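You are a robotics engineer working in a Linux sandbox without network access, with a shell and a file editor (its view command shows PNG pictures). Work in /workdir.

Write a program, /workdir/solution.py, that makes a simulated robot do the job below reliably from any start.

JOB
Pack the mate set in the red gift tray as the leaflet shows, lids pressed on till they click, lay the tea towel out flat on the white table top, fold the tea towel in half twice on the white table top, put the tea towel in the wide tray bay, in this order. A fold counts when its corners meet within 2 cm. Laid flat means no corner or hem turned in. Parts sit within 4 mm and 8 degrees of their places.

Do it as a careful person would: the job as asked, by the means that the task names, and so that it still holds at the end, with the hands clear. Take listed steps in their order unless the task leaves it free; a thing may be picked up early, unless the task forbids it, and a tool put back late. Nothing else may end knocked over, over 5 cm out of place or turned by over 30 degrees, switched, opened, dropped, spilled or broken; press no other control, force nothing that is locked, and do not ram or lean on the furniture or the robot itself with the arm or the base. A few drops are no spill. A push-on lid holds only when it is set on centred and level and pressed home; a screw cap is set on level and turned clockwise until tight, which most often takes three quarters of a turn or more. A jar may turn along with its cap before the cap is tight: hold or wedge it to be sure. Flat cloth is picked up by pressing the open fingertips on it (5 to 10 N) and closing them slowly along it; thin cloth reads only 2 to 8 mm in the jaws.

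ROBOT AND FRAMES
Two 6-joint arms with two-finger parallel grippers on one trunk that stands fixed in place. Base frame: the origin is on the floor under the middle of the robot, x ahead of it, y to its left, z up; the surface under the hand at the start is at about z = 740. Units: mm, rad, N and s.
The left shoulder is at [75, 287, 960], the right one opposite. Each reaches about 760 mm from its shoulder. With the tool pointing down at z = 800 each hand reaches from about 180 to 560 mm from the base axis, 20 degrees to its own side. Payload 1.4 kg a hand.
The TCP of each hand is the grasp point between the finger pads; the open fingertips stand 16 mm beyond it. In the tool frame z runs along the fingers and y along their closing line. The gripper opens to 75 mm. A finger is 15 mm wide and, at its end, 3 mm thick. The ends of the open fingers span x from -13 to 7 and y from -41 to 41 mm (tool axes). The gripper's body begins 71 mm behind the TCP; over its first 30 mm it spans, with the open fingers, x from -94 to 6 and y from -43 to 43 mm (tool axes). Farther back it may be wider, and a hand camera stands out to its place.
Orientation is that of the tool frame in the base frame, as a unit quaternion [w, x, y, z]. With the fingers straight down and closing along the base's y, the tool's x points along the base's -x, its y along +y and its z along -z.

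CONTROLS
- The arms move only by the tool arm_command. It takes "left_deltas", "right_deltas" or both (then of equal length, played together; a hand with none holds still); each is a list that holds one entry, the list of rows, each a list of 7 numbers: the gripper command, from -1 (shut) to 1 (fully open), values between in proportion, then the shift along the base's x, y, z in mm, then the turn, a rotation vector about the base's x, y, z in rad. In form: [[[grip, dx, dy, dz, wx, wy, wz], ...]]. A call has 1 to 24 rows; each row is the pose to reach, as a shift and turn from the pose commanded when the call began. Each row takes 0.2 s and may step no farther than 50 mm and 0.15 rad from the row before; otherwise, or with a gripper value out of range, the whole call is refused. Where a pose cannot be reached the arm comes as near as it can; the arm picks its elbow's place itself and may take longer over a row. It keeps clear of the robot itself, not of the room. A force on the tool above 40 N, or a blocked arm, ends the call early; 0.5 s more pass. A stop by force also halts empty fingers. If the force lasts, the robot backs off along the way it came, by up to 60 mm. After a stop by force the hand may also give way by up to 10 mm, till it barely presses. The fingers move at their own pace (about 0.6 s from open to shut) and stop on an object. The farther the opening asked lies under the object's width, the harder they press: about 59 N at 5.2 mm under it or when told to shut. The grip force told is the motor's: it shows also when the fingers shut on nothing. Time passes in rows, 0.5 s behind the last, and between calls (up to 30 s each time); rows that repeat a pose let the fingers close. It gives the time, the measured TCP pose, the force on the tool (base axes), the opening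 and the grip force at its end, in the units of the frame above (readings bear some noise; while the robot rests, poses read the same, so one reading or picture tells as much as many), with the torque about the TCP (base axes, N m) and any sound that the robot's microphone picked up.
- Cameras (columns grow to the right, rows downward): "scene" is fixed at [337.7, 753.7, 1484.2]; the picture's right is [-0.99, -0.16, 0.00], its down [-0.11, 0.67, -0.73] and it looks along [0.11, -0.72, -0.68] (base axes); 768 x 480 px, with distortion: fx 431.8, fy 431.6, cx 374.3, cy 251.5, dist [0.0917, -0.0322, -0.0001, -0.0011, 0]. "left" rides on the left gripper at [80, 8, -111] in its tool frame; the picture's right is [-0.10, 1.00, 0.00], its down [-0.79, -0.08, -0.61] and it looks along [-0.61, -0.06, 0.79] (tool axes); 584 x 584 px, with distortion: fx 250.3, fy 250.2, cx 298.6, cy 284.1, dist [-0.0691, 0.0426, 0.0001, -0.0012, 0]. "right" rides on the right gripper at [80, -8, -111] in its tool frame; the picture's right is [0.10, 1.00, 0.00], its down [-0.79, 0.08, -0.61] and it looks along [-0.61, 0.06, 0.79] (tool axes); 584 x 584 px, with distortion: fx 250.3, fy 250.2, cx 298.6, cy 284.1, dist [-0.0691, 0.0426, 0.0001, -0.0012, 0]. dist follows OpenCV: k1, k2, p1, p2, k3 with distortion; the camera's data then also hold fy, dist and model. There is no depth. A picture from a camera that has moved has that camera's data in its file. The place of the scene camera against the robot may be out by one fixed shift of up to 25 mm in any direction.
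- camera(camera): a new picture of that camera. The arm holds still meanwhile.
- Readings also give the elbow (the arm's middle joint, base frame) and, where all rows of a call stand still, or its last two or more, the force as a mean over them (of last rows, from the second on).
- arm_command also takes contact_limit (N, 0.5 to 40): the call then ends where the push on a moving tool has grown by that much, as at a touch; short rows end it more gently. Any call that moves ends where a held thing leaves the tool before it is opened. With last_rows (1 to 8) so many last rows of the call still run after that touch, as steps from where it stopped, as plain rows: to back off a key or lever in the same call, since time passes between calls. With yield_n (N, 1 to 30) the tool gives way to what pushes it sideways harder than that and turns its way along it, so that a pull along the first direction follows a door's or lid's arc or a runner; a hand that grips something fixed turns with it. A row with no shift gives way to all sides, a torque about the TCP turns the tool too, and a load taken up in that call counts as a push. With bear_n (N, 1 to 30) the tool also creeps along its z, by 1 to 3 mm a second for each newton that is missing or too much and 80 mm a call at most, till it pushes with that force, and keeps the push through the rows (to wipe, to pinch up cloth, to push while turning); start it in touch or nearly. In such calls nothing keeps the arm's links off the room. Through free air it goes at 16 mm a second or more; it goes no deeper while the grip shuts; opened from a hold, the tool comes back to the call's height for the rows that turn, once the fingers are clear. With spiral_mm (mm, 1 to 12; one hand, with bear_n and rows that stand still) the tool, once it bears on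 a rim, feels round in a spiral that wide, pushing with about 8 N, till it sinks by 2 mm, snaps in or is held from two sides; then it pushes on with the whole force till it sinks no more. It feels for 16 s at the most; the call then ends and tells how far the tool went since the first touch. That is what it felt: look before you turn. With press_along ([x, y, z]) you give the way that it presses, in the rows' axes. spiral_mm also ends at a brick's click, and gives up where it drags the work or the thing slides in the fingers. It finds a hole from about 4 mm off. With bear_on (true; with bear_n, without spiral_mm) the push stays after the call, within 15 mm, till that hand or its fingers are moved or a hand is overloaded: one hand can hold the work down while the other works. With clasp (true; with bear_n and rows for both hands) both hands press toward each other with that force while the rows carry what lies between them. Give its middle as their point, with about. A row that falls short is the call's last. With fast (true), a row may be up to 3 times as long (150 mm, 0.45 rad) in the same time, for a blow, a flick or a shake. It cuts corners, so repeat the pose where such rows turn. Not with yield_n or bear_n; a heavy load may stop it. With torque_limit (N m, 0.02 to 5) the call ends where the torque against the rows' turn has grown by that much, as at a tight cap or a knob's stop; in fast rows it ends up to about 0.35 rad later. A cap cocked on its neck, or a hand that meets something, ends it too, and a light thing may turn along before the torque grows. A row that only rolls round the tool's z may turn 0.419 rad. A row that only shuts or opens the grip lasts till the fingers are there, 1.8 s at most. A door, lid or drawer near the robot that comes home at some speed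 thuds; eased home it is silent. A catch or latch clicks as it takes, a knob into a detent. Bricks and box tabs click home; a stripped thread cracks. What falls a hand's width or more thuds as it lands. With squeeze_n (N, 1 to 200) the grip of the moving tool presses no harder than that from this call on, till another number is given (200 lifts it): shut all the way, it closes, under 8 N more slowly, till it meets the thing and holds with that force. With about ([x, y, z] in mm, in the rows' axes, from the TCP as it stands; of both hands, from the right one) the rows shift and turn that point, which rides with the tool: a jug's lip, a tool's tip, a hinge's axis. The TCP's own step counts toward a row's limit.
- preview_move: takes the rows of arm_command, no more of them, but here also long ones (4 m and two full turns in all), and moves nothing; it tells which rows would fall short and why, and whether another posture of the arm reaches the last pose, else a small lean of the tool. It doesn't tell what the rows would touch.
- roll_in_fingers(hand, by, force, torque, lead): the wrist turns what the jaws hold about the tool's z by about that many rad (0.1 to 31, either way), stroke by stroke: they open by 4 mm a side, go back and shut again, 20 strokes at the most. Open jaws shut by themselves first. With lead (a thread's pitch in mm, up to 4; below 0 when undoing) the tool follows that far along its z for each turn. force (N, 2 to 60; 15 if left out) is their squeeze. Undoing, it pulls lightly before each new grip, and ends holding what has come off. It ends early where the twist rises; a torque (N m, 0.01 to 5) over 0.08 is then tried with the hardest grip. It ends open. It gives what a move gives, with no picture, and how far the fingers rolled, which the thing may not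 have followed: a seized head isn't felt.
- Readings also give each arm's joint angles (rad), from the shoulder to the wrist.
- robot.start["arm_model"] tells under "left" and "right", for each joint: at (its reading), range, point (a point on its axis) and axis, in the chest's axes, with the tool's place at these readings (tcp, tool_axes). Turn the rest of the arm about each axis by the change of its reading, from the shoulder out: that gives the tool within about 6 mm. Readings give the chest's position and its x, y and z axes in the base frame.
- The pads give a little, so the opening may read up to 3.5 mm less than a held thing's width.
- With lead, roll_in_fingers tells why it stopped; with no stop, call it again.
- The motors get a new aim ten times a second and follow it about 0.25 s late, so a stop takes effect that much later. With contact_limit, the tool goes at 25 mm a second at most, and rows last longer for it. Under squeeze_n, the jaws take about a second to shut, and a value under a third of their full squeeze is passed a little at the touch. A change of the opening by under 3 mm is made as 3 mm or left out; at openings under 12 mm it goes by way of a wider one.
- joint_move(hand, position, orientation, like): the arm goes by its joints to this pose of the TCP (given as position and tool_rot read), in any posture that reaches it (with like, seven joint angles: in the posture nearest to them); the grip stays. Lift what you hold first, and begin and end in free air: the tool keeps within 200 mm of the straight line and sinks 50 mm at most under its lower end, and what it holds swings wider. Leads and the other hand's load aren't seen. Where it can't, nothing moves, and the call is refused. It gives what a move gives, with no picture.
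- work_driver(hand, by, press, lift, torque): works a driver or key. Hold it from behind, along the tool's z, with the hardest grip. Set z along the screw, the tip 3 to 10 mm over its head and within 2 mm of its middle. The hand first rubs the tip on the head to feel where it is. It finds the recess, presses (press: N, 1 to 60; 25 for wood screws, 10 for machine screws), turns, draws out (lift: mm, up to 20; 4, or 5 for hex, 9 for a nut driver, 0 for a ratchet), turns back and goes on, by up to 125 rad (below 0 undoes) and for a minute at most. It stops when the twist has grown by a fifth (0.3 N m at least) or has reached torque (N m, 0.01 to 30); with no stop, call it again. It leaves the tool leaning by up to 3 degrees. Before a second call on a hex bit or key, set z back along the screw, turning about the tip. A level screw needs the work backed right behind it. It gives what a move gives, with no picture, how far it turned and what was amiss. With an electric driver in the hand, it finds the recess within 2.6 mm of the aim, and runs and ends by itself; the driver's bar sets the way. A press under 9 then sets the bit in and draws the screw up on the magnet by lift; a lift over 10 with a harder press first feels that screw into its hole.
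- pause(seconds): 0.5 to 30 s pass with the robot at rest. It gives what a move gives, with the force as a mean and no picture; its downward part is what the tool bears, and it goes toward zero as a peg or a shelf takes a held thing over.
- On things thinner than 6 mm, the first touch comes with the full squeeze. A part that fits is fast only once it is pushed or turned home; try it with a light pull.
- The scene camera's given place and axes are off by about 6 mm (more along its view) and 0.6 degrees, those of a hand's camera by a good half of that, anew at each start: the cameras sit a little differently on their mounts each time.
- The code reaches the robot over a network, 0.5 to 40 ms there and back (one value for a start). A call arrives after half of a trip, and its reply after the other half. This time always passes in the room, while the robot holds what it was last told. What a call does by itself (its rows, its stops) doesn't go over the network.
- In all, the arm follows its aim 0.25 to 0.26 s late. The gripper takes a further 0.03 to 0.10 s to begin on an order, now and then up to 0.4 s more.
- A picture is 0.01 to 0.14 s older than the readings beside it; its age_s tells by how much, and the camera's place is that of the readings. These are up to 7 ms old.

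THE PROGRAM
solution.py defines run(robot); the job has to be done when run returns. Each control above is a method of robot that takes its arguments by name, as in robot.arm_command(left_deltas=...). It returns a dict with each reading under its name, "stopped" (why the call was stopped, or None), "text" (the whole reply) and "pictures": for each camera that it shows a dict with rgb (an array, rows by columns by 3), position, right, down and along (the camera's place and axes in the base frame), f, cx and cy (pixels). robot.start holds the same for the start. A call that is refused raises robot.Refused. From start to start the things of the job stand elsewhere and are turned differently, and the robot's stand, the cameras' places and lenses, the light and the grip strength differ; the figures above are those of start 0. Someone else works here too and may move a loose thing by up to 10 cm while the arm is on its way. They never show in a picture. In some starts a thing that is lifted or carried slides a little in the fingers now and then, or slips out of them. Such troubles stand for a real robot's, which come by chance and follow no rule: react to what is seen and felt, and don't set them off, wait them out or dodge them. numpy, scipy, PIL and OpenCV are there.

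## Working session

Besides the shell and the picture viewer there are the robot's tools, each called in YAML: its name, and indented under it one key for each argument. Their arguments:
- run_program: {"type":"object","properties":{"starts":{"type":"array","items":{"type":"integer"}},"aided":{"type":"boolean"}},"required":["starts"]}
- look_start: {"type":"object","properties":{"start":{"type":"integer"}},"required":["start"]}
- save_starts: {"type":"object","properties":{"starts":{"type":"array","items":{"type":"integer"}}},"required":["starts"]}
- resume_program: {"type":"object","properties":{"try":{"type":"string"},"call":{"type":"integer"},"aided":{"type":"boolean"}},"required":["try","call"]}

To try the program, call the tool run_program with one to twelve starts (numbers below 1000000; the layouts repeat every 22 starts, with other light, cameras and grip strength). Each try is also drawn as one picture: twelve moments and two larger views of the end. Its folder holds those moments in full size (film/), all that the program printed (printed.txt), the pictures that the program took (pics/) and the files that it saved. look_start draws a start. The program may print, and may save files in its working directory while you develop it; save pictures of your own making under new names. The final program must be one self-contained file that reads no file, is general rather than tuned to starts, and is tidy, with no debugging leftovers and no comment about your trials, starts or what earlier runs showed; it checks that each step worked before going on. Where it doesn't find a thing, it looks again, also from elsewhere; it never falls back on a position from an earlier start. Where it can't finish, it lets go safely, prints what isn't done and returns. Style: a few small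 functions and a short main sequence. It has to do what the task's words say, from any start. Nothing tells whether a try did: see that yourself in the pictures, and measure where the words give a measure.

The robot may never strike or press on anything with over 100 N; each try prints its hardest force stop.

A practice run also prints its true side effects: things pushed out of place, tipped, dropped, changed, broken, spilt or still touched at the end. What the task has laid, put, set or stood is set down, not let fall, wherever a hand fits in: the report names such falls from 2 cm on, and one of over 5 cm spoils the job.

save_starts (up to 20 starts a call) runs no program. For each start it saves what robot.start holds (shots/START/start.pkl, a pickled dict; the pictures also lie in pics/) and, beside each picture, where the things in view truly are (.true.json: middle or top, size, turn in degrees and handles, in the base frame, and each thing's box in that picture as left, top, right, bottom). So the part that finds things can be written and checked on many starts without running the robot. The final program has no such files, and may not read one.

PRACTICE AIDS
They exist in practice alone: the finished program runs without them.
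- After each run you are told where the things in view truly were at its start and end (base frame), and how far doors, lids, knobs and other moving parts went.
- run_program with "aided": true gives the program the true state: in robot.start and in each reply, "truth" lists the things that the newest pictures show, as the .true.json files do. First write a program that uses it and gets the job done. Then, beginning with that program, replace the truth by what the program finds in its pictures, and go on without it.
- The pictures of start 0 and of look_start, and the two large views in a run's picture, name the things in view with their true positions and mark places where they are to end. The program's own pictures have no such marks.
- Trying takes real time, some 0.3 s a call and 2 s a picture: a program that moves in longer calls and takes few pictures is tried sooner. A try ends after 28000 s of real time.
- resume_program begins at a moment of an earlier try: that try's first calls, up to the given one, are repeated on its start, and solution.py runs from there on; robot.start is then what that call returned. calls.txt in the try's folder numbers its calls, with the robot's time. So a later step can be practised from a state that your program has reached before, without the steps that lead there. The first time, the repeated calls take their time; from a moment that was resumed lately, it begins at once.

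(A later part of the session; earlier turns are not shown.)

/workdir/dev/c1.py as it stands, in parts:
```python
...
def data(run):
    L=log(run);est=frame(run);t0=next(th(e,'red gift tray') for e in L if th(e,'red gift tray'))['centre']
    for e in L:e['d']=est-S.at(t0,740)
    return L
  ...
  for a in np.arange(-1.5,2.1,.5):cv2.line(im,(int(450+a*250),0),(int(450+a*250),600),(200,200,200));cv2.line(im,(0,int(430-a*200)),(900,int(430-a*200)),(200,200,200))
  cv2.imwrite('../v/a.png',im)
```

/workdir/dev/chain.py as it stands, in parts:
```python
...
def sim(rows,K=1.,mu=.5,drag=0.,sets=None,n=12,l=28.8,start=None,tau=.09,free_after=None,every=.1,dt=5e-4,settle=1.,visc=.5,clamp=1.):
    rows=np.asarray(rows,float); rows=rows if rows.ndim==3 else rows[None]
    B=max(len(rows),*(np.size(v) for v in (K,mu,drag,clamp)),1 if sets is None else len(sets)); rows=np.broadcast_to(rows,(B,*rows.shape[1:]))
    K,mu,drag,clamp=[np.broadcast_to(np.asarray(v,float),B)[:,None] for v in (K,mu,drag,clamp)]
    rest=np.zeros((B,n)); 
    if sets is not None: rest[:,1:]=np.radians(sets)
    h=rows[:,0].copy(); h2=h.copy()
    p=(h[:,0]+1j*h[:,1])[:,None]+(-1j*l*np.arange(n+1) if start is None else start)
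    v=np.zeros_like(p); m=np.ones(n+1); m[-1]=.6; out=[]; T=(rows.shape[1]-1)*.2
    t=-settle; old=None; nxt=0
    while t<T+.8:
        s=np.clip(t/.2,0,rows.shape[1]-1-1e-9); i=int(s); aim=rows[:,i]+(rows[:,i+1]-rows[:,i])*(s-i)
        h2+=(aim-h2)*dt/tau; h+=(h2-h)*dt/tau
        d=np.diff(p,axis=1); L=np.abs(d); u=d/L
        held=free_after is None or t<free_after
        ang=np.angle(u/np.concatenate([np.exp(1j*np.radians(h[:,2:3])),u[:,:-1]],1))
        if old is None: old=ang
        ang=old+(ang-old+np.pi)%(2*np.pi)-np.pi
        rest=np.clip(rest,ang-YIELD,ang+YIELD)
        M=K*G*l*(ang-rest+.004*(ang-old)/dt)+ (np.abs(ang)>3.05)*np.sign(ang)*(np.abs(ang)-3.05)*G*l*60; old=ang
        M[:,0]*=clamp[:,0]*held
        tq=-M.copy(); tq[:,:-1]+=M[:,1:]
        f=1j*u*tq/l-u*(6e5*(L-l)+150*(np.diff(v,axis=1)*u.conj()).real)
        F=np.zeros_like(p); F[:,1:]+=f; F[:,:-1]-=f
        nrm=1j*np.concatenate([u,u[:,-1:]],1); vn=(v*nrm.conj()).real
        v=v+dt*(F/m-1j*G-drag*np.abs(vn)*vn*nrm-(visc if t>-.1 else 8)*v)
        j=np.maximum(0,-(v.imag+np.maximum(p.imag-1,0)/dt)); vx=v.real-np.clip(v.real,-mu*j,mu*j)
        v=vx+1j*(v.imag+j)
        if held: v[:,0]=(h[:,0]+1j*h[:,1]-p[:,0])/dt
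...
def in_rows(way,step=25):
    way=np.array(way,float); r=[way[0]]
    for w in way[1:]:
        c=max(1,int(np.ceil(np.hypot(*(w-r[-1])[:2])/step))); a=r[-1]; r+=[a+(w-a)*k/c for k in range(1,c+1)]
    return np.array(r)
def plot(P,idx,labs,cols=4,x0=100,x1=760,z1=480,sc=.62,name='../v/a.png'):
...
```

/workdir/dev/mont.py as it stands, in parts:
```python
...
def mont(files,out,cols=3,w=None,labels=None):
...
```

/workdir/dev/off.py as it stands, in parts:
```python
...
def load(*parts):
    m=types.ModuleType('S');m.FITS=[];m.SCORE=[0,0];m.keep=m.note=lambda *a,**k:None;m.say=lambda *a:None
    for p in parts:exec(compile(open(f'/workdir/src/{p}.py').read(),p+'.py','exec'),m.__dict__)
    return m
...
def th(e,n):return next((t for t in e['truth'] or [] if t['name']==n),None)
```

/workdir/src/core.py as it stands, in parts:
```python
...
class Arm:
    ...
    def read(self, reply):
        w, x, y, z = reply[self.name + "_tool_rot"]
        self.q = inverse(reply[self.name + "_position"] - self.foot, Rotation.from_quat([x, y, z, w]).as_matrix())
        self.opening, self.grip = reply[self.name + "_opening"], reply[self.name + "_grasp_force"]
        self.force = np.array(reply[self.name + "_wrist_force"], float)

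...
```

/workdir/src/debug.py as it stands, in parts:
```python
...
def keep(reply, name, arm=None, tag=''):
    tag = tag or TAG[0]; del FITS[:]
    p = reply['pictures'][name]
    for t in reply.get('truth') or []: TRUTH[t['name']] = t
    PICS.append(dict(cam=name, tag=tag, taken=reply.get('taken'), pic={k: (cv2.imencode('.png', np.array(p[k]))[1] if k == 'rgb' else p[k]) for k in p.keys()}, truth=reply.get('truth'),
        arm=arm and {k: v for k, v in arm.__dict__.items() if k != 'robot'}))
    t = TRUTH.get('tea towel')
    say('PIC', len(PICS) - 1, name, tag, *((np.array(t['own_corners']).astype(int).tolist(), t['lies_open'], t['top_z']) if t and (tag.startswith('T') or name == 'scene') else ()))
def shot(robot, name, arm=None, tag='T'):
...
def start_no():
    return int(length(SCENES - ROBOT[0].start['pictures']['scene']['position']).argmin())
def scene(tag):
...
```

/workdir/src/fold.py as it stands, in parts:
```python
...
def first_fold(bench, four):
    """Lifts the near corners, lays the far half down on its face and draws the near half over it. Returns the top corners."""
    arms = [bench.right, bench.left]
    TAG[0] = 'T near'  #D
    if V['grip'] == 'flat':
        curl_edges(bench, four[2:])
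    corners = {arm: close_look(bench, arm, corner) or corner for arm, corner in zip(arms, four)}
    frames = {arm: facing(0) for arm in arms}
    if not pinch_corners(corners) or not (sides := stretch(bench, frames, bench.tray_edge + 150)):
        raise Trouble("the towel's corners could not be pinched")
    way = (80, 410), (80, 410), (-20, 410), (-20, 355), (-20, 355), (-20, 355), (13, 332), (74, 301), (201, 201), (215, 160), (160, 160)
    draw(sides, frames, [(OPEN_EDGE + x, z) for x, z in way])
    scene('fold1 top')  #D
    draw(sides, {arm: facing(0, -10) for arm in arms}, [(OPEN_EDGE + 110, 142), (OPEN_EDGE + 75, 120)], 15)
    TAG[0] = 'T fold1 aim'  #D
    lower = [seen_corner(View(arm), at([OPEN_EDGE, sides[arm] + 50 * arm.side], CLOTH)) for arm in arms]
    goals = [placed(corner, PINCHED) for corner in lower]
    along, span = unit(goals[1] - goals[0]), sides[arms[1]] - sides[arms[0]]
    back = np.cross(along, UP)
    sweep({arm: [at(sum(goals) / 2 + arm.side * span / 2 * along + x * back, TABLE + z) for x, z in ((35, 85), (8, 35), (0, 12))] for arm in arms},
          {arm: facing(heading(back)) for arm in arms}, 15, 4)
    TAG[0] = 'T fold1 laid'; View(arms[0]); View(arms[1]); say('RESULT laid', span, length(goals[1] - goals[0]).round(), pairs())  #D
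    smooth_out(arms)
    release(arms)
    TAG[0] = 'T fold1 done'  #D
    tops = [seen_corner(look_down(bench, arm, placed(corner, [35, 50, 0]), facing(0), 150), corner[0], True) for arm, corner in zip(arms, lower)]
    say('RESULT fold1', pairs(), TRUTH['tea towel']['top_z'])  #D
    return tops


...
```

View /workdir/v/a.png

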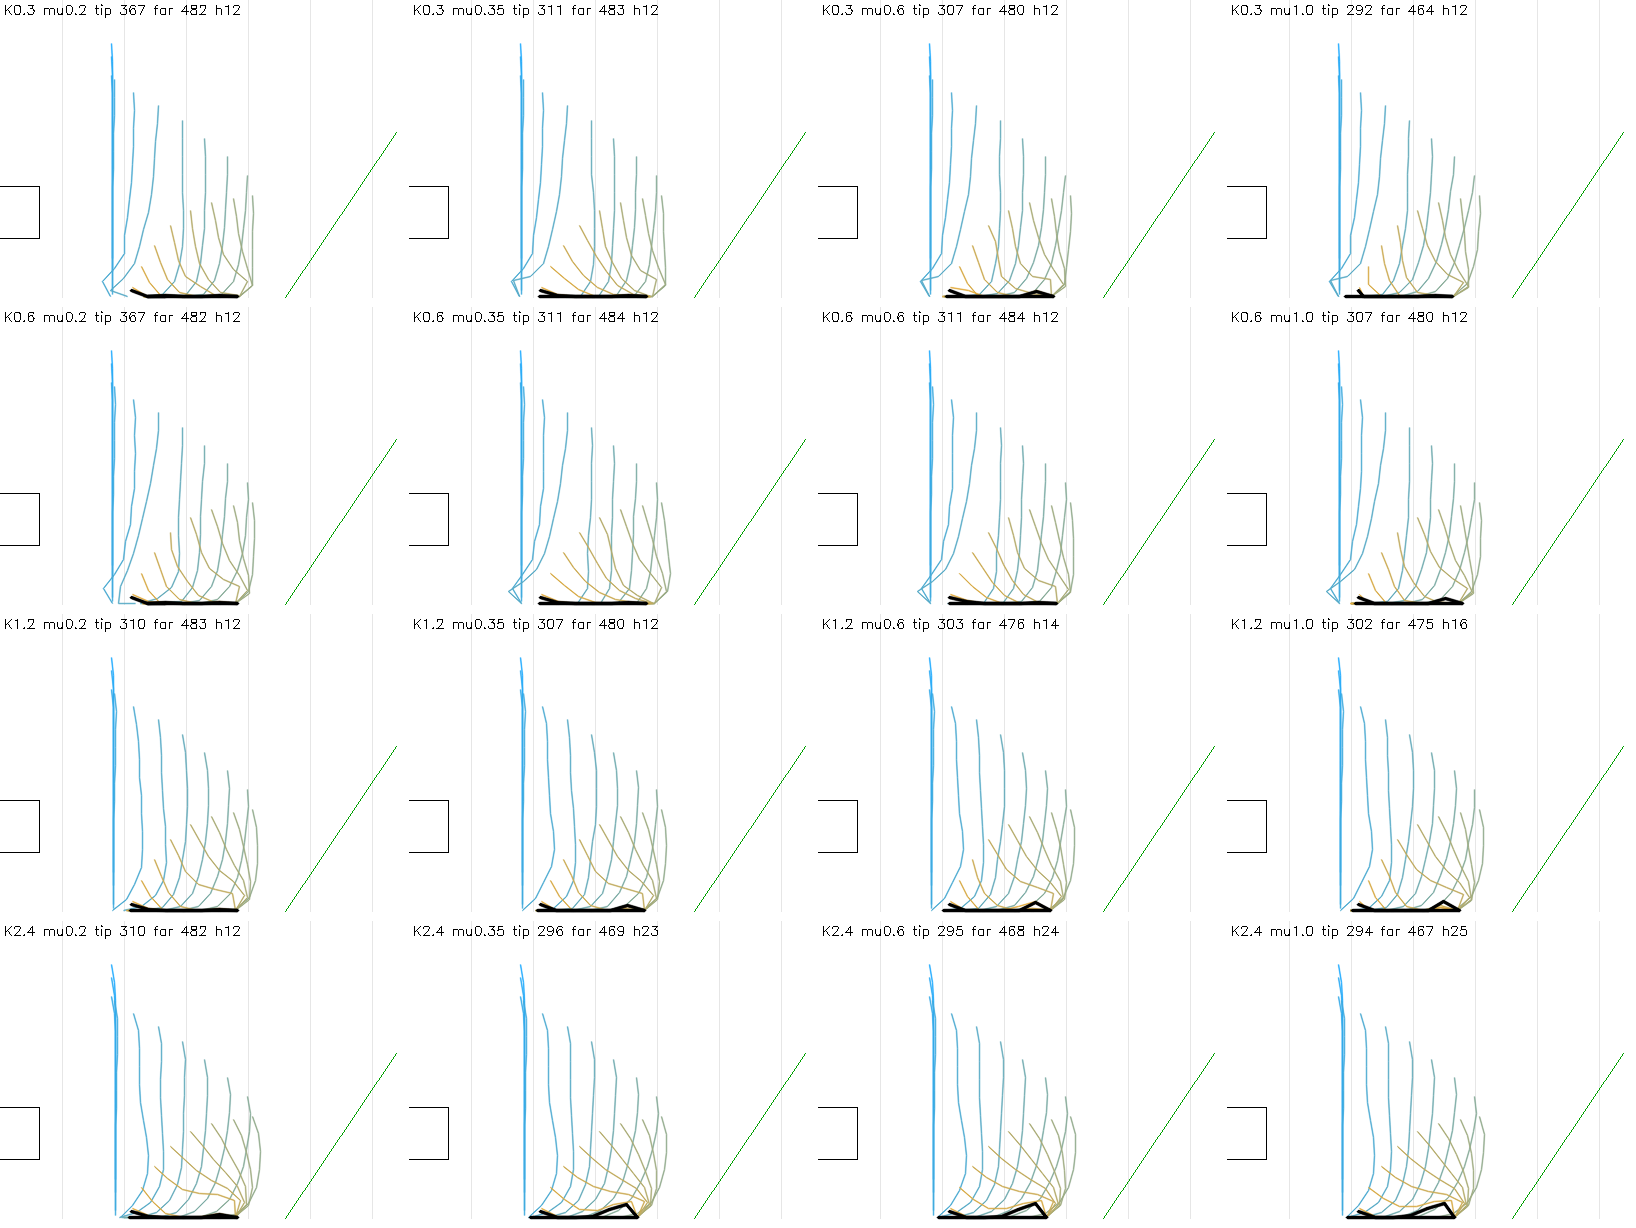

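```bash
cd /workdir/dev && cat > zs.py <<'EOF'
"""zs.py cols size run:idx|@tag ... : scene pictures cropped round the towel, true corners marked"""
from c1 import *
S=load('core','vision')
ims=[];labs=[]
for a in sys.argv[3:]:
    run,_,sel=a.partition(':');L=data(run)
    I=[i for i,e in enumerate(L) if e['tag'].startswith(sel[1:])] if sel[0]=='@' else range(int(sel.split('-')[0]),int(sel.split('-')[-1])+1)
    for i in I:
        e=L[i];t=th(e,'tea towel')
        if e['cam']!='scene' or not t:continue
        p=e['pic'];im=cv2.imdecode(p['rgb'],1)[...,::-1];R=np.array([p['right'],p['down'],p['along']]);pr=lambda q:(lambda c:c[...,:2]/c[...,2:]*p['f']+[p['cx'],p['cy']])((np.array(q,float)-p['position'])@R.T)
        c=np.array(t['own_corners']);m=(c.max(0)+c.min(0))/2;u=pr(m);h=300*p['f']/np.linalg.norm(m-p['position']);W=int(sys.argv[2]);k=W/2/h
        o=cv2.warpAffine(np.ascontiguousarray(im),np.array([[k,0,W/2-k*u[0]],[0,k,W/2-k*u[1]]]),(W,W),flags=cv2.INTER_CUBIC)
        for j,q in enumerate((pr(c)-u)*k+W/2):cv2.putText(o,str(j),(int(q[0]),int(q[1])),0,.45,(0,0,255))
        ims.append(o);labs.append(f"{run[9:]}:{i} {e['tag']}")
mont(ims,'../v/a.png',int(sys.argv[1]),None,labs)
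EOF
python3 zs.py 5 390 037_start26:@fold1 037_start11:@fold1 037_start2:@fold1 037_start{26,70,11,33,55,77,68,4}:20 037_start26:28 037_start55:28 037_start4:28 037_start48:20
```

```text
Traceback (most recent call last):
  File "/workdir/dev/zs.py", line 11, in <module>
    p=e['pic'];im=cv2.imdecode(p['rgb'],1)[...,::-1];R=np.array([p['right'],p['down'],p['along']]);pr=lambda q:(lambda c:c[...,:2]/c[...,2:]*p['f']+[p['cx'],p['cy']])((np.array(q,float)-p['position'])@R.T)
                  ~~~~~~~~~~~~^^^^^^^^^^^^
cv2.error: OpenCV(4.12.0) /io/opencv/modules/imgcodecs/src/loadsave.cpp:1268: error: (-215:Assertion failed) buf.checkVector(1, CV_8U) > 0 in function 'imdecode_'
```

View /workdir/v/a.png

```text
The path /workdir/v/a.png does not exist. Please provide a valid path.
```

```bash
cd /workdir/dev && cat c1.py | head -40; ls ../v | head; sed -i "s/im=cv2.imdecode(p\['rgb'\],1)\[...,::-1\]/im=p['rgb'][...,::-1]/" zs.py; python3 zs.py 5 390 037_start26:@fold1 037_start11:@fold1 037_start2:@fold1 037_start{26,70,11,33,55,77,68,4}:20 037_start26:28 037_start55:28 037_start4:28 037_start48:20
```

```text
from off import *
import re,os
S=load('core','vision','tray')
np.set_printoptions(precision=2)
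def frame(run):
    t=open(glob.glob(f'/workdir/runs/{run}')[0]+'/log.txt').read();m=re.search(r'^cal \[([^\]]*)\]',t,re.M)
    if not m:return frame(max(r for r in map(os.path.basename,glob.glob('/workdir/runs/*_'+run.split('_')[1])) if r<run))
    return np.array(m.group(1).split(),float)
N={'green yerba tin':('tin','green'),'pink sugar tin':('tin','pink'),'orange coffee tin':('tin','orange'),'wooden mate cup':('cup','cup'),'green tin lid':('lid','green'),'pink tin lid':('lid','pink'),'orange tin lid':('lid','orange')}
def data(run):
    L=log(run);est=frame(run);t0=next(th(e,'red gift tray') for e in L if th(e,'red gift tray'))['centre']
    for e in L:e['d']=est-S.at(t0,740)
    return L
if __name__=='__main__':
  C={};im=np.full((600,900,3),255,np.uint8)
  for s in(0,3,7,12):
    for e in data(f'008_start{s}')[8:]:
        if not e['tag'].startswith(('survey','hover','near','up','done')):continue
        v=replay(S,e)
        for t in e['truth']:
            if t['name'] in N and t['tilt']<12:
                c=t['centre']+e['d'];u=S.unit(S.at(v.eye[0]-c,0));k=N[t['name']]
                P=c+np.array([u*27+[0,0,z] for z in(-15,15,20)]) if k[0]!='lid' else S.circle(c+[0,0,8],12,count=6)
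                if v.shows(P).all():
                    uv=v.project(P);C.setdefault(k,[]).append([np.median(S.sample(l,uv)) for l in(v.r-v.g,v.g-v.b,v.r)])
            if t['name']=='mate set board':
                P=np.array([t['centre']+e['d']+[-72,y,-12] for y in(-190,-30,60,130)])
                if v.shows(P).all():C.setdefault(('board',),[]).append([np.median(S.sample(l,v.project(P))) for l in(v.r-v.g,v.g-v.b,v.r)])
        sub=(v.free>0)&(np.random.rand(584,584)<.004)
        for a,b,c in zip((v.r-v.g)[sub],(v.g-v.b)[sub],v.raw[sub]):cv2.circle(im,(int(450+a*250),int(430-b*200)),1,tuple(int(x) for x in c[::-1]),-1)
  for k,c in C.items():print(k,len(c),np.percentile(c,[8,50,92],axis=0).T.round(2).tolist())
  for a in np.arange(-1.5,2.1,.5):cv2.line(im,(int(450+a*250),0),(int(450+a*250),600),(200,200,200));cv2.line(im,(0,int(430-a*200)),(900,int(430-a*200)),(200,200,200))
  cv2.imwrite('../v/a.png',im)
b.png
c.png
```

View /workdir/v/a.png

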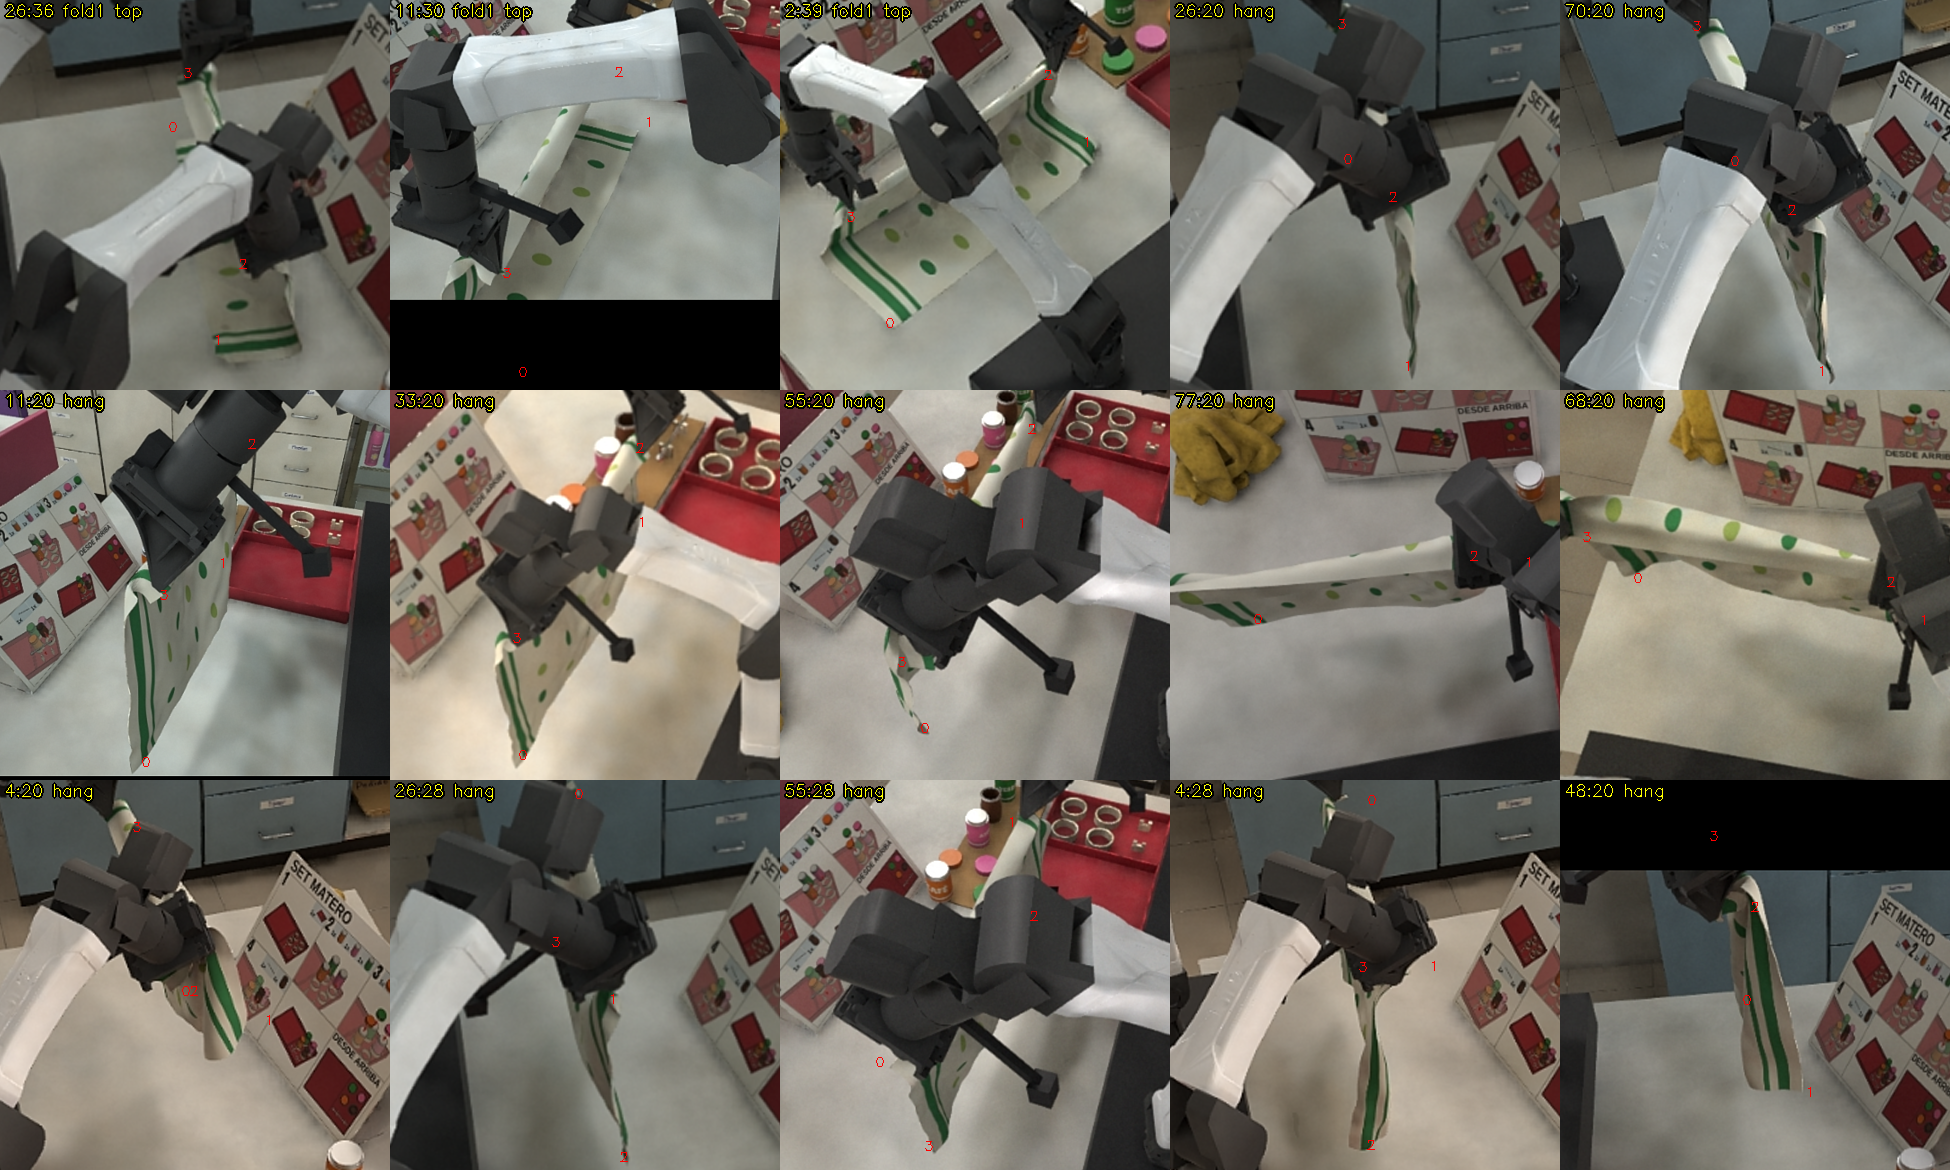

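```bash
cd /workdir/dev && python3 - <<'EOF'
s=open('chain.py').read()
s=s.replace("M[:,0]*=clamp[:,0]*held","M[:,0]*=held; M[:,:2]+=held*clamp*G*l*np.array([40.,14])*(ang[:,:2]+.002*rate[:,:2])").replace("M=K*G*l*(ang-rest+.004*(ang-old)/dt)","rate=(ang-old)/dt; M=K*G*l*(ang-rest+.004*rate)")
s=s.replace("(-1j*l*np.arange(n+1) if start is None else start)","(np.concatenate([np.zeros((B,1)),np.cumsum(l*np.exp(1j*np.radians(np.where(np.arange(n)<2,h[:,2:3],np.where(np.arange(n)==2,(h[:,2:3]-90)/2,-90)))),1)],1) if start is None else start)")
open('chain.py','w').write(s)
EOF
cat > ch2.py <<'EOF'
from chain import *
import itertools,time
def margin(r,Ks=(.6,1.5),mus=(.35,.7),drags=(0,.004),S=(0,15,30,45,60,75,90,105),which=-1,**kw):
    C=list(itertools.product(Ks,mus,drags,S)); sets=np.zeros((len(C),11)); sets[:,which]=[-c[3] for c in C]
    P,rest=sim(r,K=[c[0] for c in C],mu=[c[1] for c in C],drag=[c[2] for c in C],sets=sets,**kw)
    ok=(P[-1,:,-1].real>P[-1,:,-2].real)&(P[-1,:,-1].real-P[-1,:,0].real>300)
    return ok.reshape(-1,len(S)).sum(1),P,C
if __name__=='__main__':
  W={'old':in_rows([(573,360,15),(573,360,15),(551,315,15),(433,205,15),(318,103,15),(243,35,15),(228,20,15),(218,10,15)]),
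   'shallow':in_rows([(573,315,15),(573,315,15),(470,275,15),(400,225,15),(318,140,15),(243,50,15),(218,10,15)]),
   'quick':np.array([(560,330,15),(440,290,15),(330,200,15),(250,90,15),(225,25,15),(218,10,15)]),
   'fling':np.array([(300,380,15),(400,380,15),(520,380,15),(400,350,15),(300,250,15),(240,130,15),(222,20,15),(218,10,15)])}
  PP=[];labs=[]
  for k,r in W.items():
    m,P,C=margin(r,every=.1 if len(r)<12 else .3); print(k,m); PP.append(P); 
  n=max(map(len,PP)); P=np.concatenate([np.concatenate([p,np.repeat(p[-1:],n-len(p),0)])[:,[3,35,47,63]] for p in PP],1)
  plot(P,range(16),[f'{k} {C[i]}' for k in W for i in (3,35,47,63)])
EOF
time python3 ch2.py
```

```text
old [1 1 1 1 1 1 1 1]
shallow [5 5 8 8 4 4 8 8]
quick [0 8 8 8 0 8 8 8]
fling [0 0 0 0 0 0 0 0]
real	0m6.305s
user	0m6.342s
sys	0m0.028s
```

View /workdir/v/a.png

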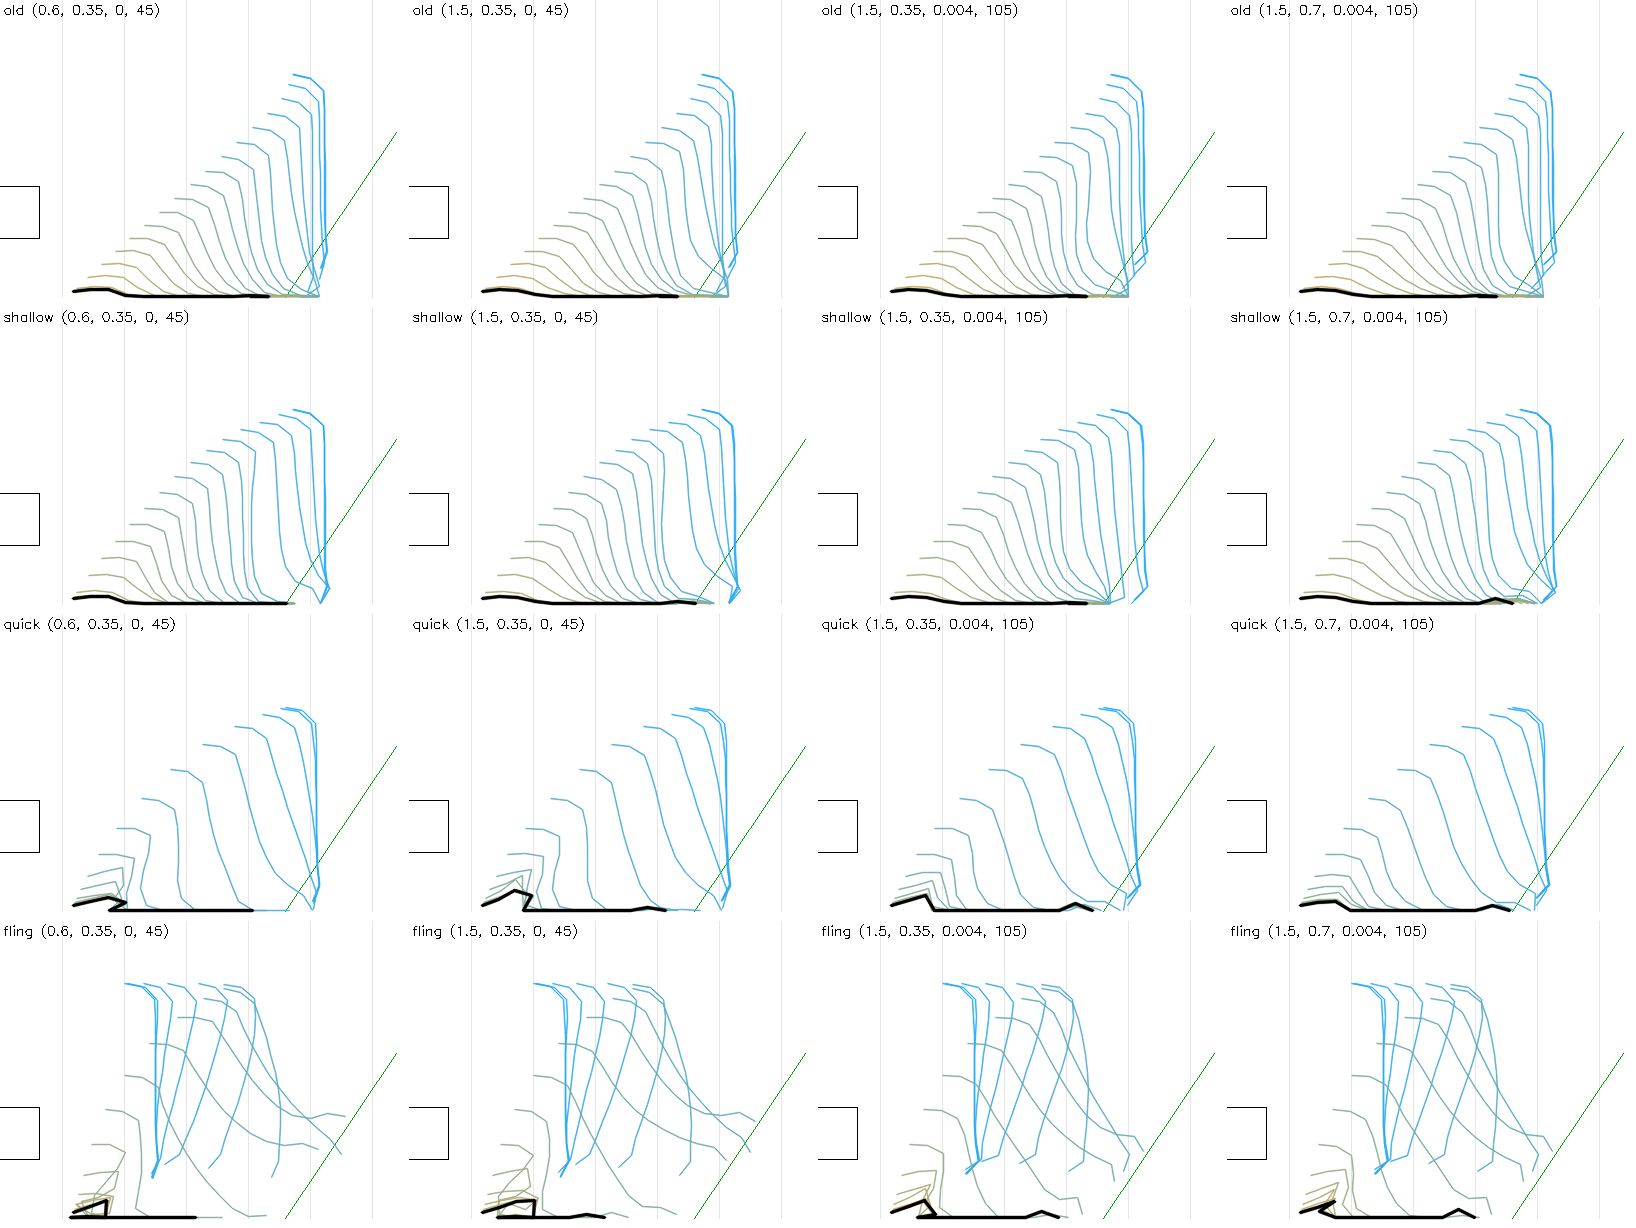

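```bash
cd /workdir/dev && cat > ch3.py <<'EOF'
"""optimise a lay: ch3.py near|far"""
from chain import *
import sys,time
how=sys.argv[1]; rng=np.random.default_rng(0)
N,M=24,28
def conds(M):
    sets=rng.normal(0,8,(M,11)); k=rng.choice([-1,-1,-1,-2],M); sets[np.arange(M),k]=-rng.uniform(20,105,M)
    return dict(K=np.exp(rng.uniform(np.log(.6),np.log(2),M)),mu=rng.uniform(.3,.8,M),drag=rng.choice([0,.002],M),sets=sets),rng.uniform(-22,22,M),rng.uniform(-12,12,M)
if how=='near': mean=np.array([(545,345),(460,315),(380,255),(325,190),(285,130),(255,80),(235,45),(222,20)],float); end=(218,10); ang=12
else: mean=np.array([(545,345),(460,315),(380,255),(325,190),(285,130),(255,80),(235,45),(222,20)],float); end=(218,10); ang=-5
def rows(w):
    w=np.concatenate([w,np.broadcast_to(end,(len(w),1,2))],1); return np.concatenate([w,np.full((*w.shape[:2],1),ang)],2)
def cost(W,c,dz,da):
    r=np.repeat(rows(W),len(dz),0); n=len(W); r[...,1]+=np.tile(dz,n)[:,None]*np.clip(r[...,1]/300,0,1); r[...,2]+=np.tile(da,n)[:,None]*np.clip(r[...,1]/300,0,1)
    P,rest=sim(r,**{k:np.tile(v,(n,1)) if v.ndim==2 else np.tile(v,n) for k,v in c.items()},settle=.7,every=.1)
    f=P[-1]; under=(np.diff(f.real,axis=1)[:,-3:]<0).any(1); short=np.maximum(0,325-(f[:,-1].real-f[:,0].real))
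    pen=np.maximum(0,(P.real-(570 if how=='near' else 600)-(.65*P.imag if how=='near' else 0)).max((0,2)))
    J=under+np.minimum(short,60)/80+(pen/45)**2
    step=np.maximum(0,np.hypot(*np.moveaxis(np.diff(rows(W)[...,:2],axis=1),2,0))-125).sum(1)
    return J.reshape(n,-1).mean(1)+step/30,under.reshape(n,-1).mean(1),short.reshape(n,-1).mean(1),pen.reshape(n,-1).mean(1)
sig=14.
for g in range(26):
    c,dz,da=conds(M); e=rng.normal(size=(N,*mean.shape)); e=(e+np.cumsum(e[:,::-1],1)[:,::-1]*.5)*np.linspace(1,.4,len(mean))[:,None]; e[0]=0
    W=mean+sig*e; J,u,s,p=cost(W,c,dz,da); o=np.argsort(J)[:6]; mean=W[o].mean(0); sig*=.96
    print(g,f'{J[0]:.2f} under {u[0]:.2f} short {s[0]:.0f} pen {p[0]:.0f}',mean.round().astype(int).tolist(),flush=True)
EOF
(python3 ch3.py near > /tmp/near.txt 2>&1 &) ; python3 h3.py 7 0.9 037_start4:13-19 037_start48:13-19 037_start2:14-20 037_start24:13-19 037_start46:13-19 037_start26:13-19
```

```text
(no output)
```

View /workdir/v/a.png

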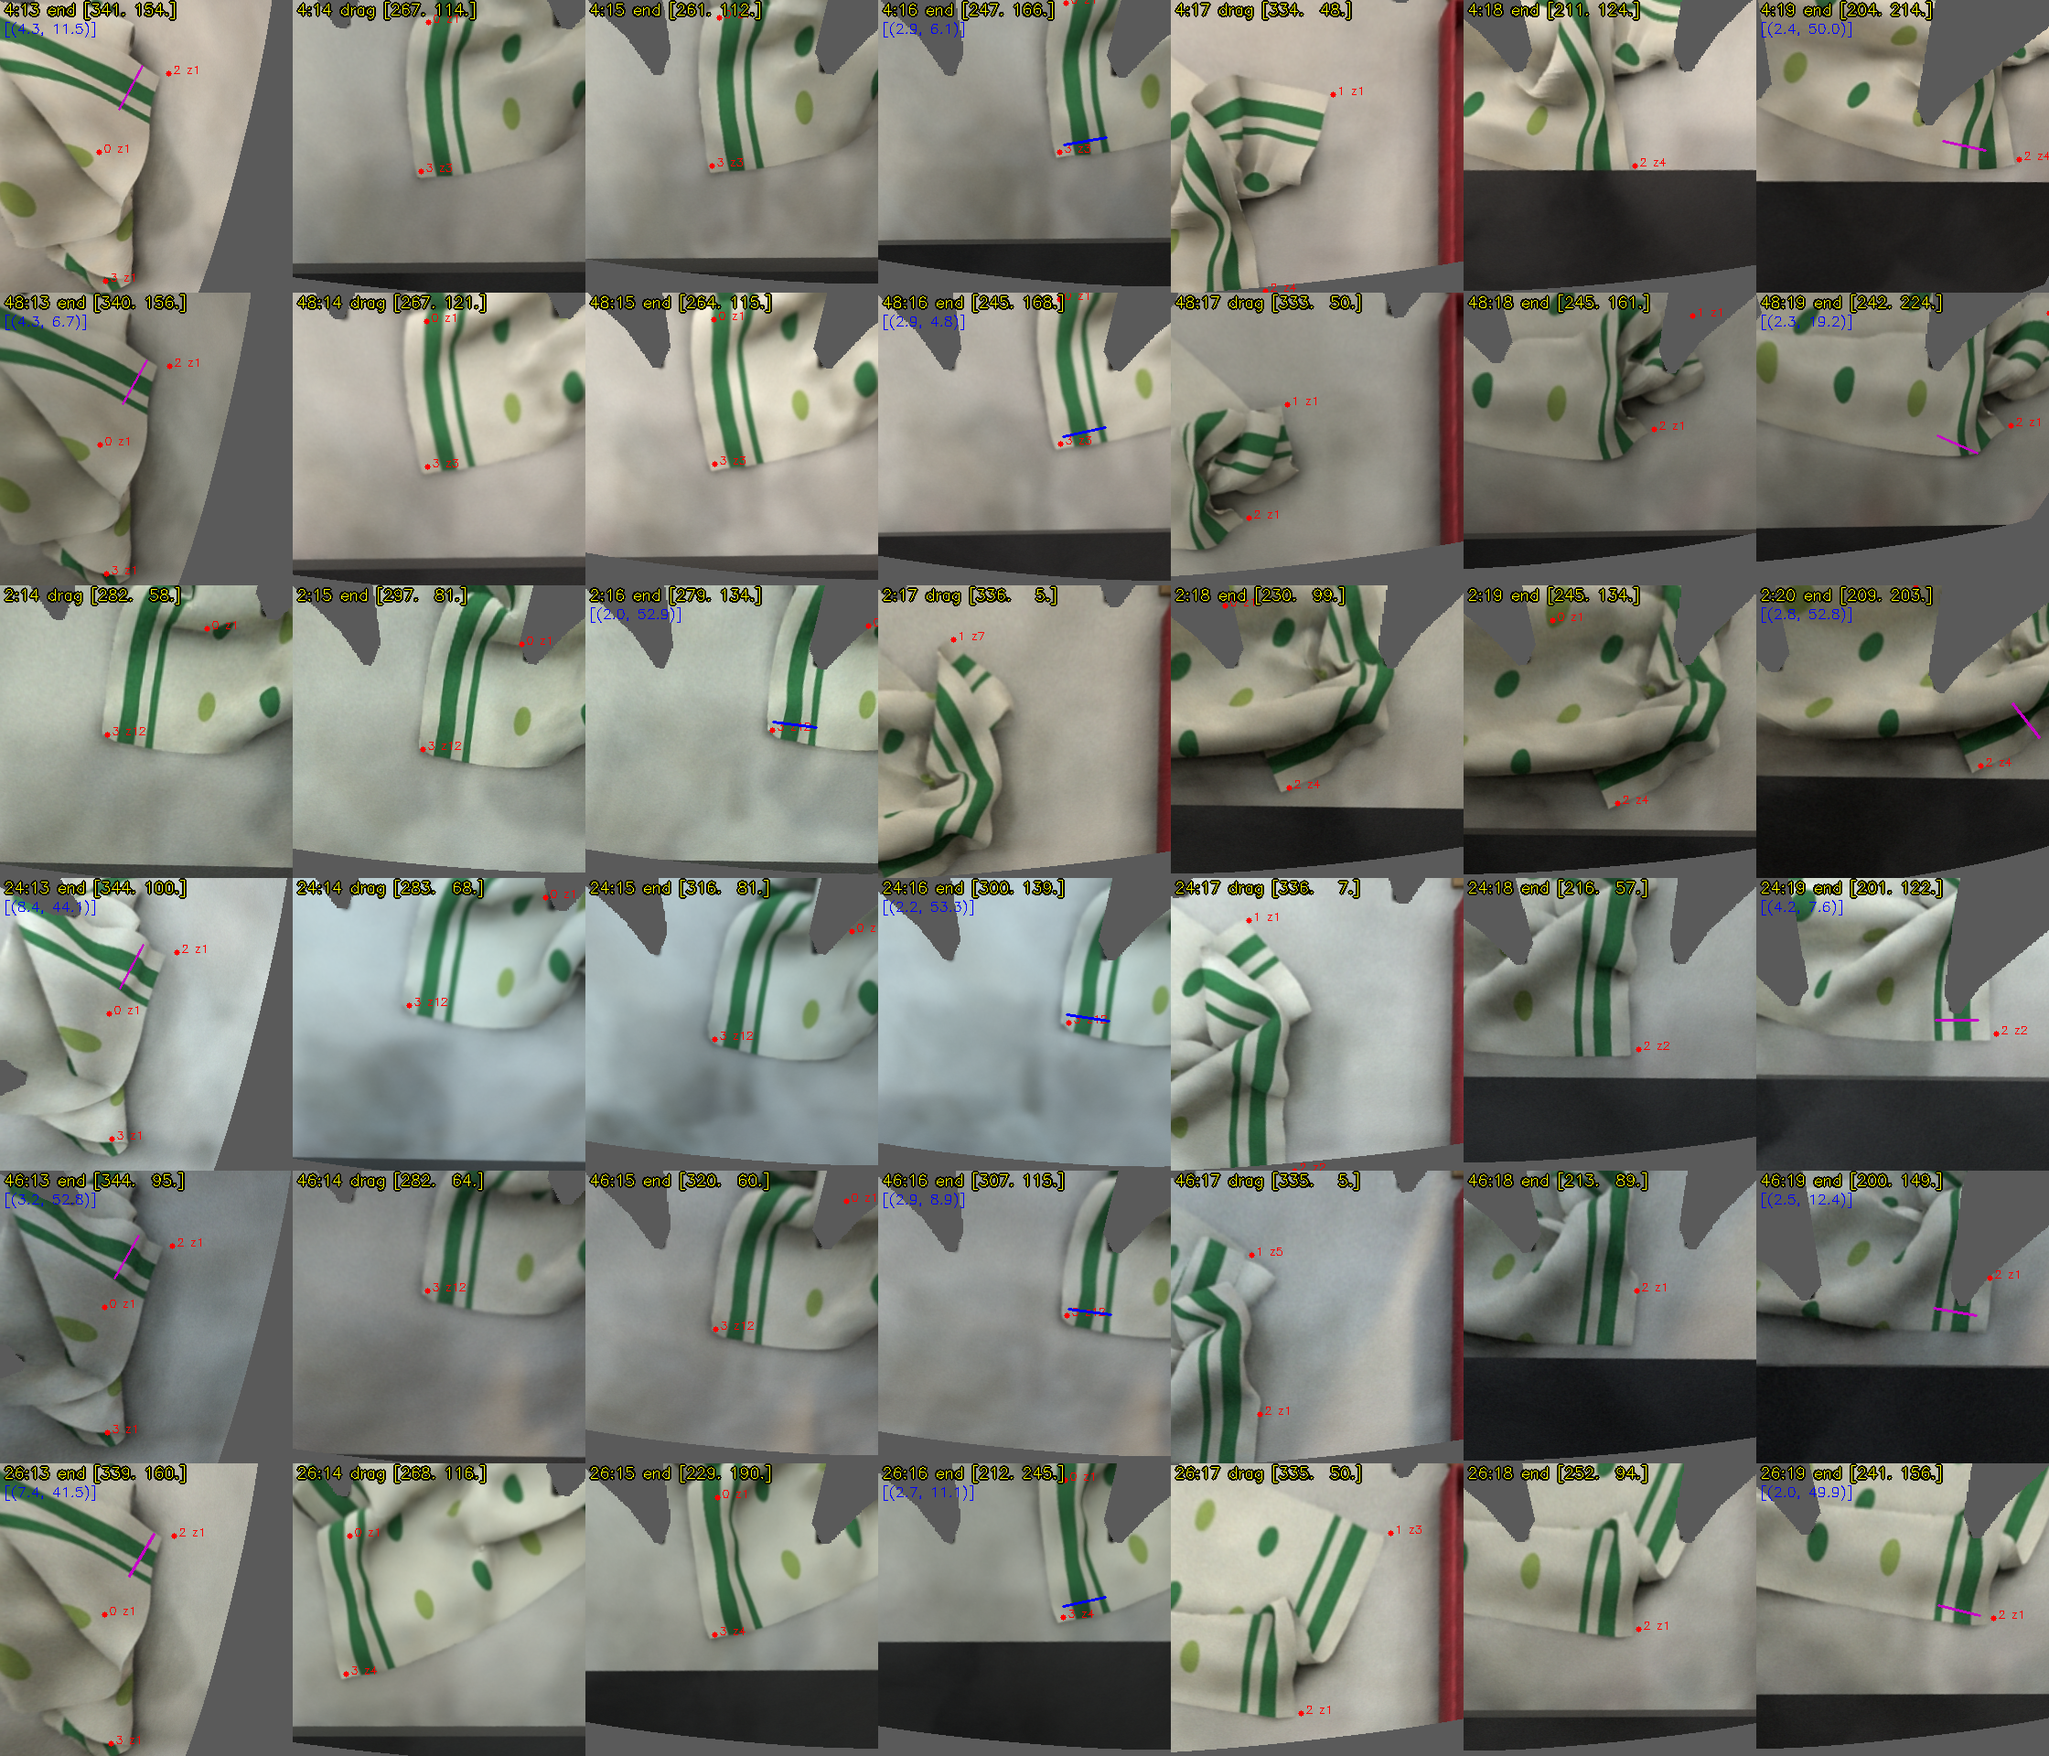

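```bash
sleep 45; cat /tmp/near.txt | tail -8; cat /workdir/src/towel.py
```

```text
17 0.01 under 0.00 short 0 pen 1 [[516, 402], [456, 322], [409, 221], [350, 171], [306, 137], [253, 84], [247, 29], [230, 16]]
18 0.00 under 0.00 short 0 pen 0 [[513, 410], [455, 323], [410, 228], [347, 171], [304, 140], [254, 87], [248, 29], [229, 16]]
19 0.01 under 0.00 short 1 pen 0 [[517, 411], [457, 320], [415, 224], [349, 171], [306, 139], [257, 88], [251, 28], [231, 17]]
20 0.00 under 0.00 short 0 pen 0 [[518, 410], [455, 323], [413, 225], [346, 175], [305, 145], [258, 88], [252, 31], [230, 17]]
21 0.01 under 0.00 short 1 pen 0 [[522, 410], [460, 324], [414, 224], [345, 174], [304, 144], [260, 86], [254, 32], [230, 18]]
22 0.01 under 0.00 short 0 pen 1 [[515, 405], [452, 318], [412, 216], [343, 169], [303, 143], [259, 82], [250, 31], [230, 17]]
23 0.01 under 0.00 short 0 pen 1 [[515, 408], [451, 323], [412, 215], [342, 170], [305, 145], [265, 86], [249, 29], [230, 17]]
24 0.01 under 0.00 short 0 pen 0 [[519, 402], [446, 324], [415, 215], [347, 171], [308, 145], [268, 84], [249, 31], [230, 17]]


# ---------------------------------------------------------------- seeing the towel

TOWEL = np.array([460.0, 345.0])
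CLOTH = TABLE + 2
GREEN = (-1, 2, -1)
STRIPES = (18.6, 34.6), (46.0, 53.0)
DOTS = np.array([(x, y, 0) for x in np.linspace(101.5, 358.5, 5) for y in np.linspace(48, 297, 4)])
DOT_RADII = np.array([8.2, 15.8, 0])


def greens(view):
    mask = (view.tint(GREEN) > 0.42) & (view.g - view.r > -0.03) & (view.g - view.b > 0.12) & (view.g > -1.9)
    return cv2.medianBlur(np.uint8(mask), 3) & view.free


def green_points(view):
    """Points of the towel's stripes and dots, as they lie on the table."""
    pixels = pixels_of(greens(view))
    points = view.ground(pixels, CLOTH) if len(pixels) else np.zeros((0, 3))
    points = points[(np.abs(points[:, :2] - [390, 100]) < [270, 560]).all(1)]
    if len(points) < 30:
        return points[:0]
    points = points[::1 + len(points) // 1000]
    groups = fclusterdata(points, 85, "distance")
    return points[groups == np.bincount(groups).argmax()]


def stripe_end(view, near, outward):
    """The outer end of the largest piece of stripe near a point, and the direction along it from there; or None."""
    mask = greens(view)
    pixels = pixels_of(mask)
    if len(pixels):
        mask[tuple(pixels[length(view.ground(pixels, CLOTH) - near) > 200].T[::-1])] = 0
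    pixels = pixels_of(largest_patch(mask))
    if len(pixels) < 200:
        return None
    points = view.ground(pixels, CLOTH + 8)
    apart = length(points - points[(points @ outward).argmax()])
    last, piece = points[apart < 24], points[apart < 60]
    inward = np.linalg.eigh(np.cov(piece.T))[1][:, 2]
    inward *= np.sign(inward @ (piece.mean(0) - last.mean(0)) + 1e-9)
    return last.mean(0) + inward * np.percentile((last - last.mean(0)) @ inward, 3), inward


def corner_outline(view, eye):
    """A corner's own x runs along the long edge and its y along the short one."""
    curves = [DOTS[0] + circle(0, 1, 0, 340, 16) * DOT_RADII]
    for low, high in STRIPES:
        curves += [line([low, 95, 0], [low, 32, 0], 9), line([high, 32, 0], [high, 95, 0], 9)]
    layer = view.tint(GREEN)
    return [(points if eye[2] > 0 else points[::-1], layer) for points in curves]


def dots_in(view, height=CLOTH):
    """The middle of each dot in the picture, with the heading of its short axis."""
    count, labels = cv2.connectedComponents(greens(view))
    for label in range(1, count):
        points = view.ground(pixels_of(labels == label), height)
        if len(points) > 15:
            sizes, axes = np.linalg.eigh(np.cov(points[:, :2].T))
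            if np.all(np.abs(2 * np.sqrt(np.abs(sizes)) - DOT_RADII[:2]) < [4, 6]):
                yield points.mean(0), heading(axes[:, 0])


def by_dots(view, pose, spot, height=CLOTH):
    """A corner's pose, corrected so that the dots near this spot of the towel lie where they are seen; or None."""
    seen = np.array([middle for middle, _ in dots_in(view, height)]).reshape(-1, 3)
    seen = seen[(cdist(seen, placed(pose, DOTS)).min(1) < 28) & (length(seen - placed(pose, spot)) < 165)]
    if len(seen) < 2:
        return None
    expected = placed(pose, DOTS[cdist(seen, placed(pose, DOTS)).argmin(1)])
    first, second = (points - points.mean(0) for points in (expected, seen))
    swing = about(2, np.arctan2(np.cross(first, second)[:, 2].sum(), (first * second).sum()))
    say('dots', len(seen), seen.mean(0) - expected.mean(0), length(first @ swing.T - second).max().round(1))  #D
    return seen.mean(0) + swing @ (pose[0] - expected.mean(0)), swing @ pose[1]


def corners_in(view, stacked=False):
    """The poses of the corners that lie open. In a stack, stripes of a lower layer may show beyond a corner."""
    green, found = greens(view), []
    stripe = line([26.6, 35, 0], [26.6, 90, 0], 8)
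    beyond = np.array([[x, -y - 24 * stacked, 0] for x in range(6, 47, 5) for y in (8, 15)])

    def covered(pose, points, mask=green):
        return sample(mask, view.project(placed(pose, points)), 0).mean()

    for (middle, yaw), swing, flip in product(dots_in(view), (0, 180), (0, np.pi)):
        frame = about(2, np.radians(yaw + swing)) @ about(0, flip)
        guess = middle - frame @ DOTS[0], frame
        if covered(guess, stripe) > 0.3 and covered(guess, beyond) < 0.5:
            scale = 250 / length(guess[0] - view.eye[0])
            pose, share = fit([view], corner_outline, guess, [6, 6, 4, 3, 3, 5], (round(9 * scale), round(1 + 3 * scale), 2))
            SCORE.append((pose[0], round(share, 2), covered(pose, stripe), round(covered(pose, beyond, view.free - green), 2)))  #D
            if share > 0.68 and covered(pose, stripe) > 0.7 and covered(pose, beyond, view.free - green) > 0.9:
                frame = about(2, np.radians(heading(pose[1][:, 0]))) @ about(0, np.pi * (pose[1][2, 2] < 0))
                found.append((view.ground(view.project(pose[0]), CLOTH + 3 * stacked)[0], frame))
    return found


def corner_near(corners, point, reach):
    """The corner nearest to a point, or None if there is none within reach."""
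    apart = [length((pose[0] - point)[:2]) for pose in corners]
    return corners[np.argmin(apart)] if corners and min(apart) < reach else None
```

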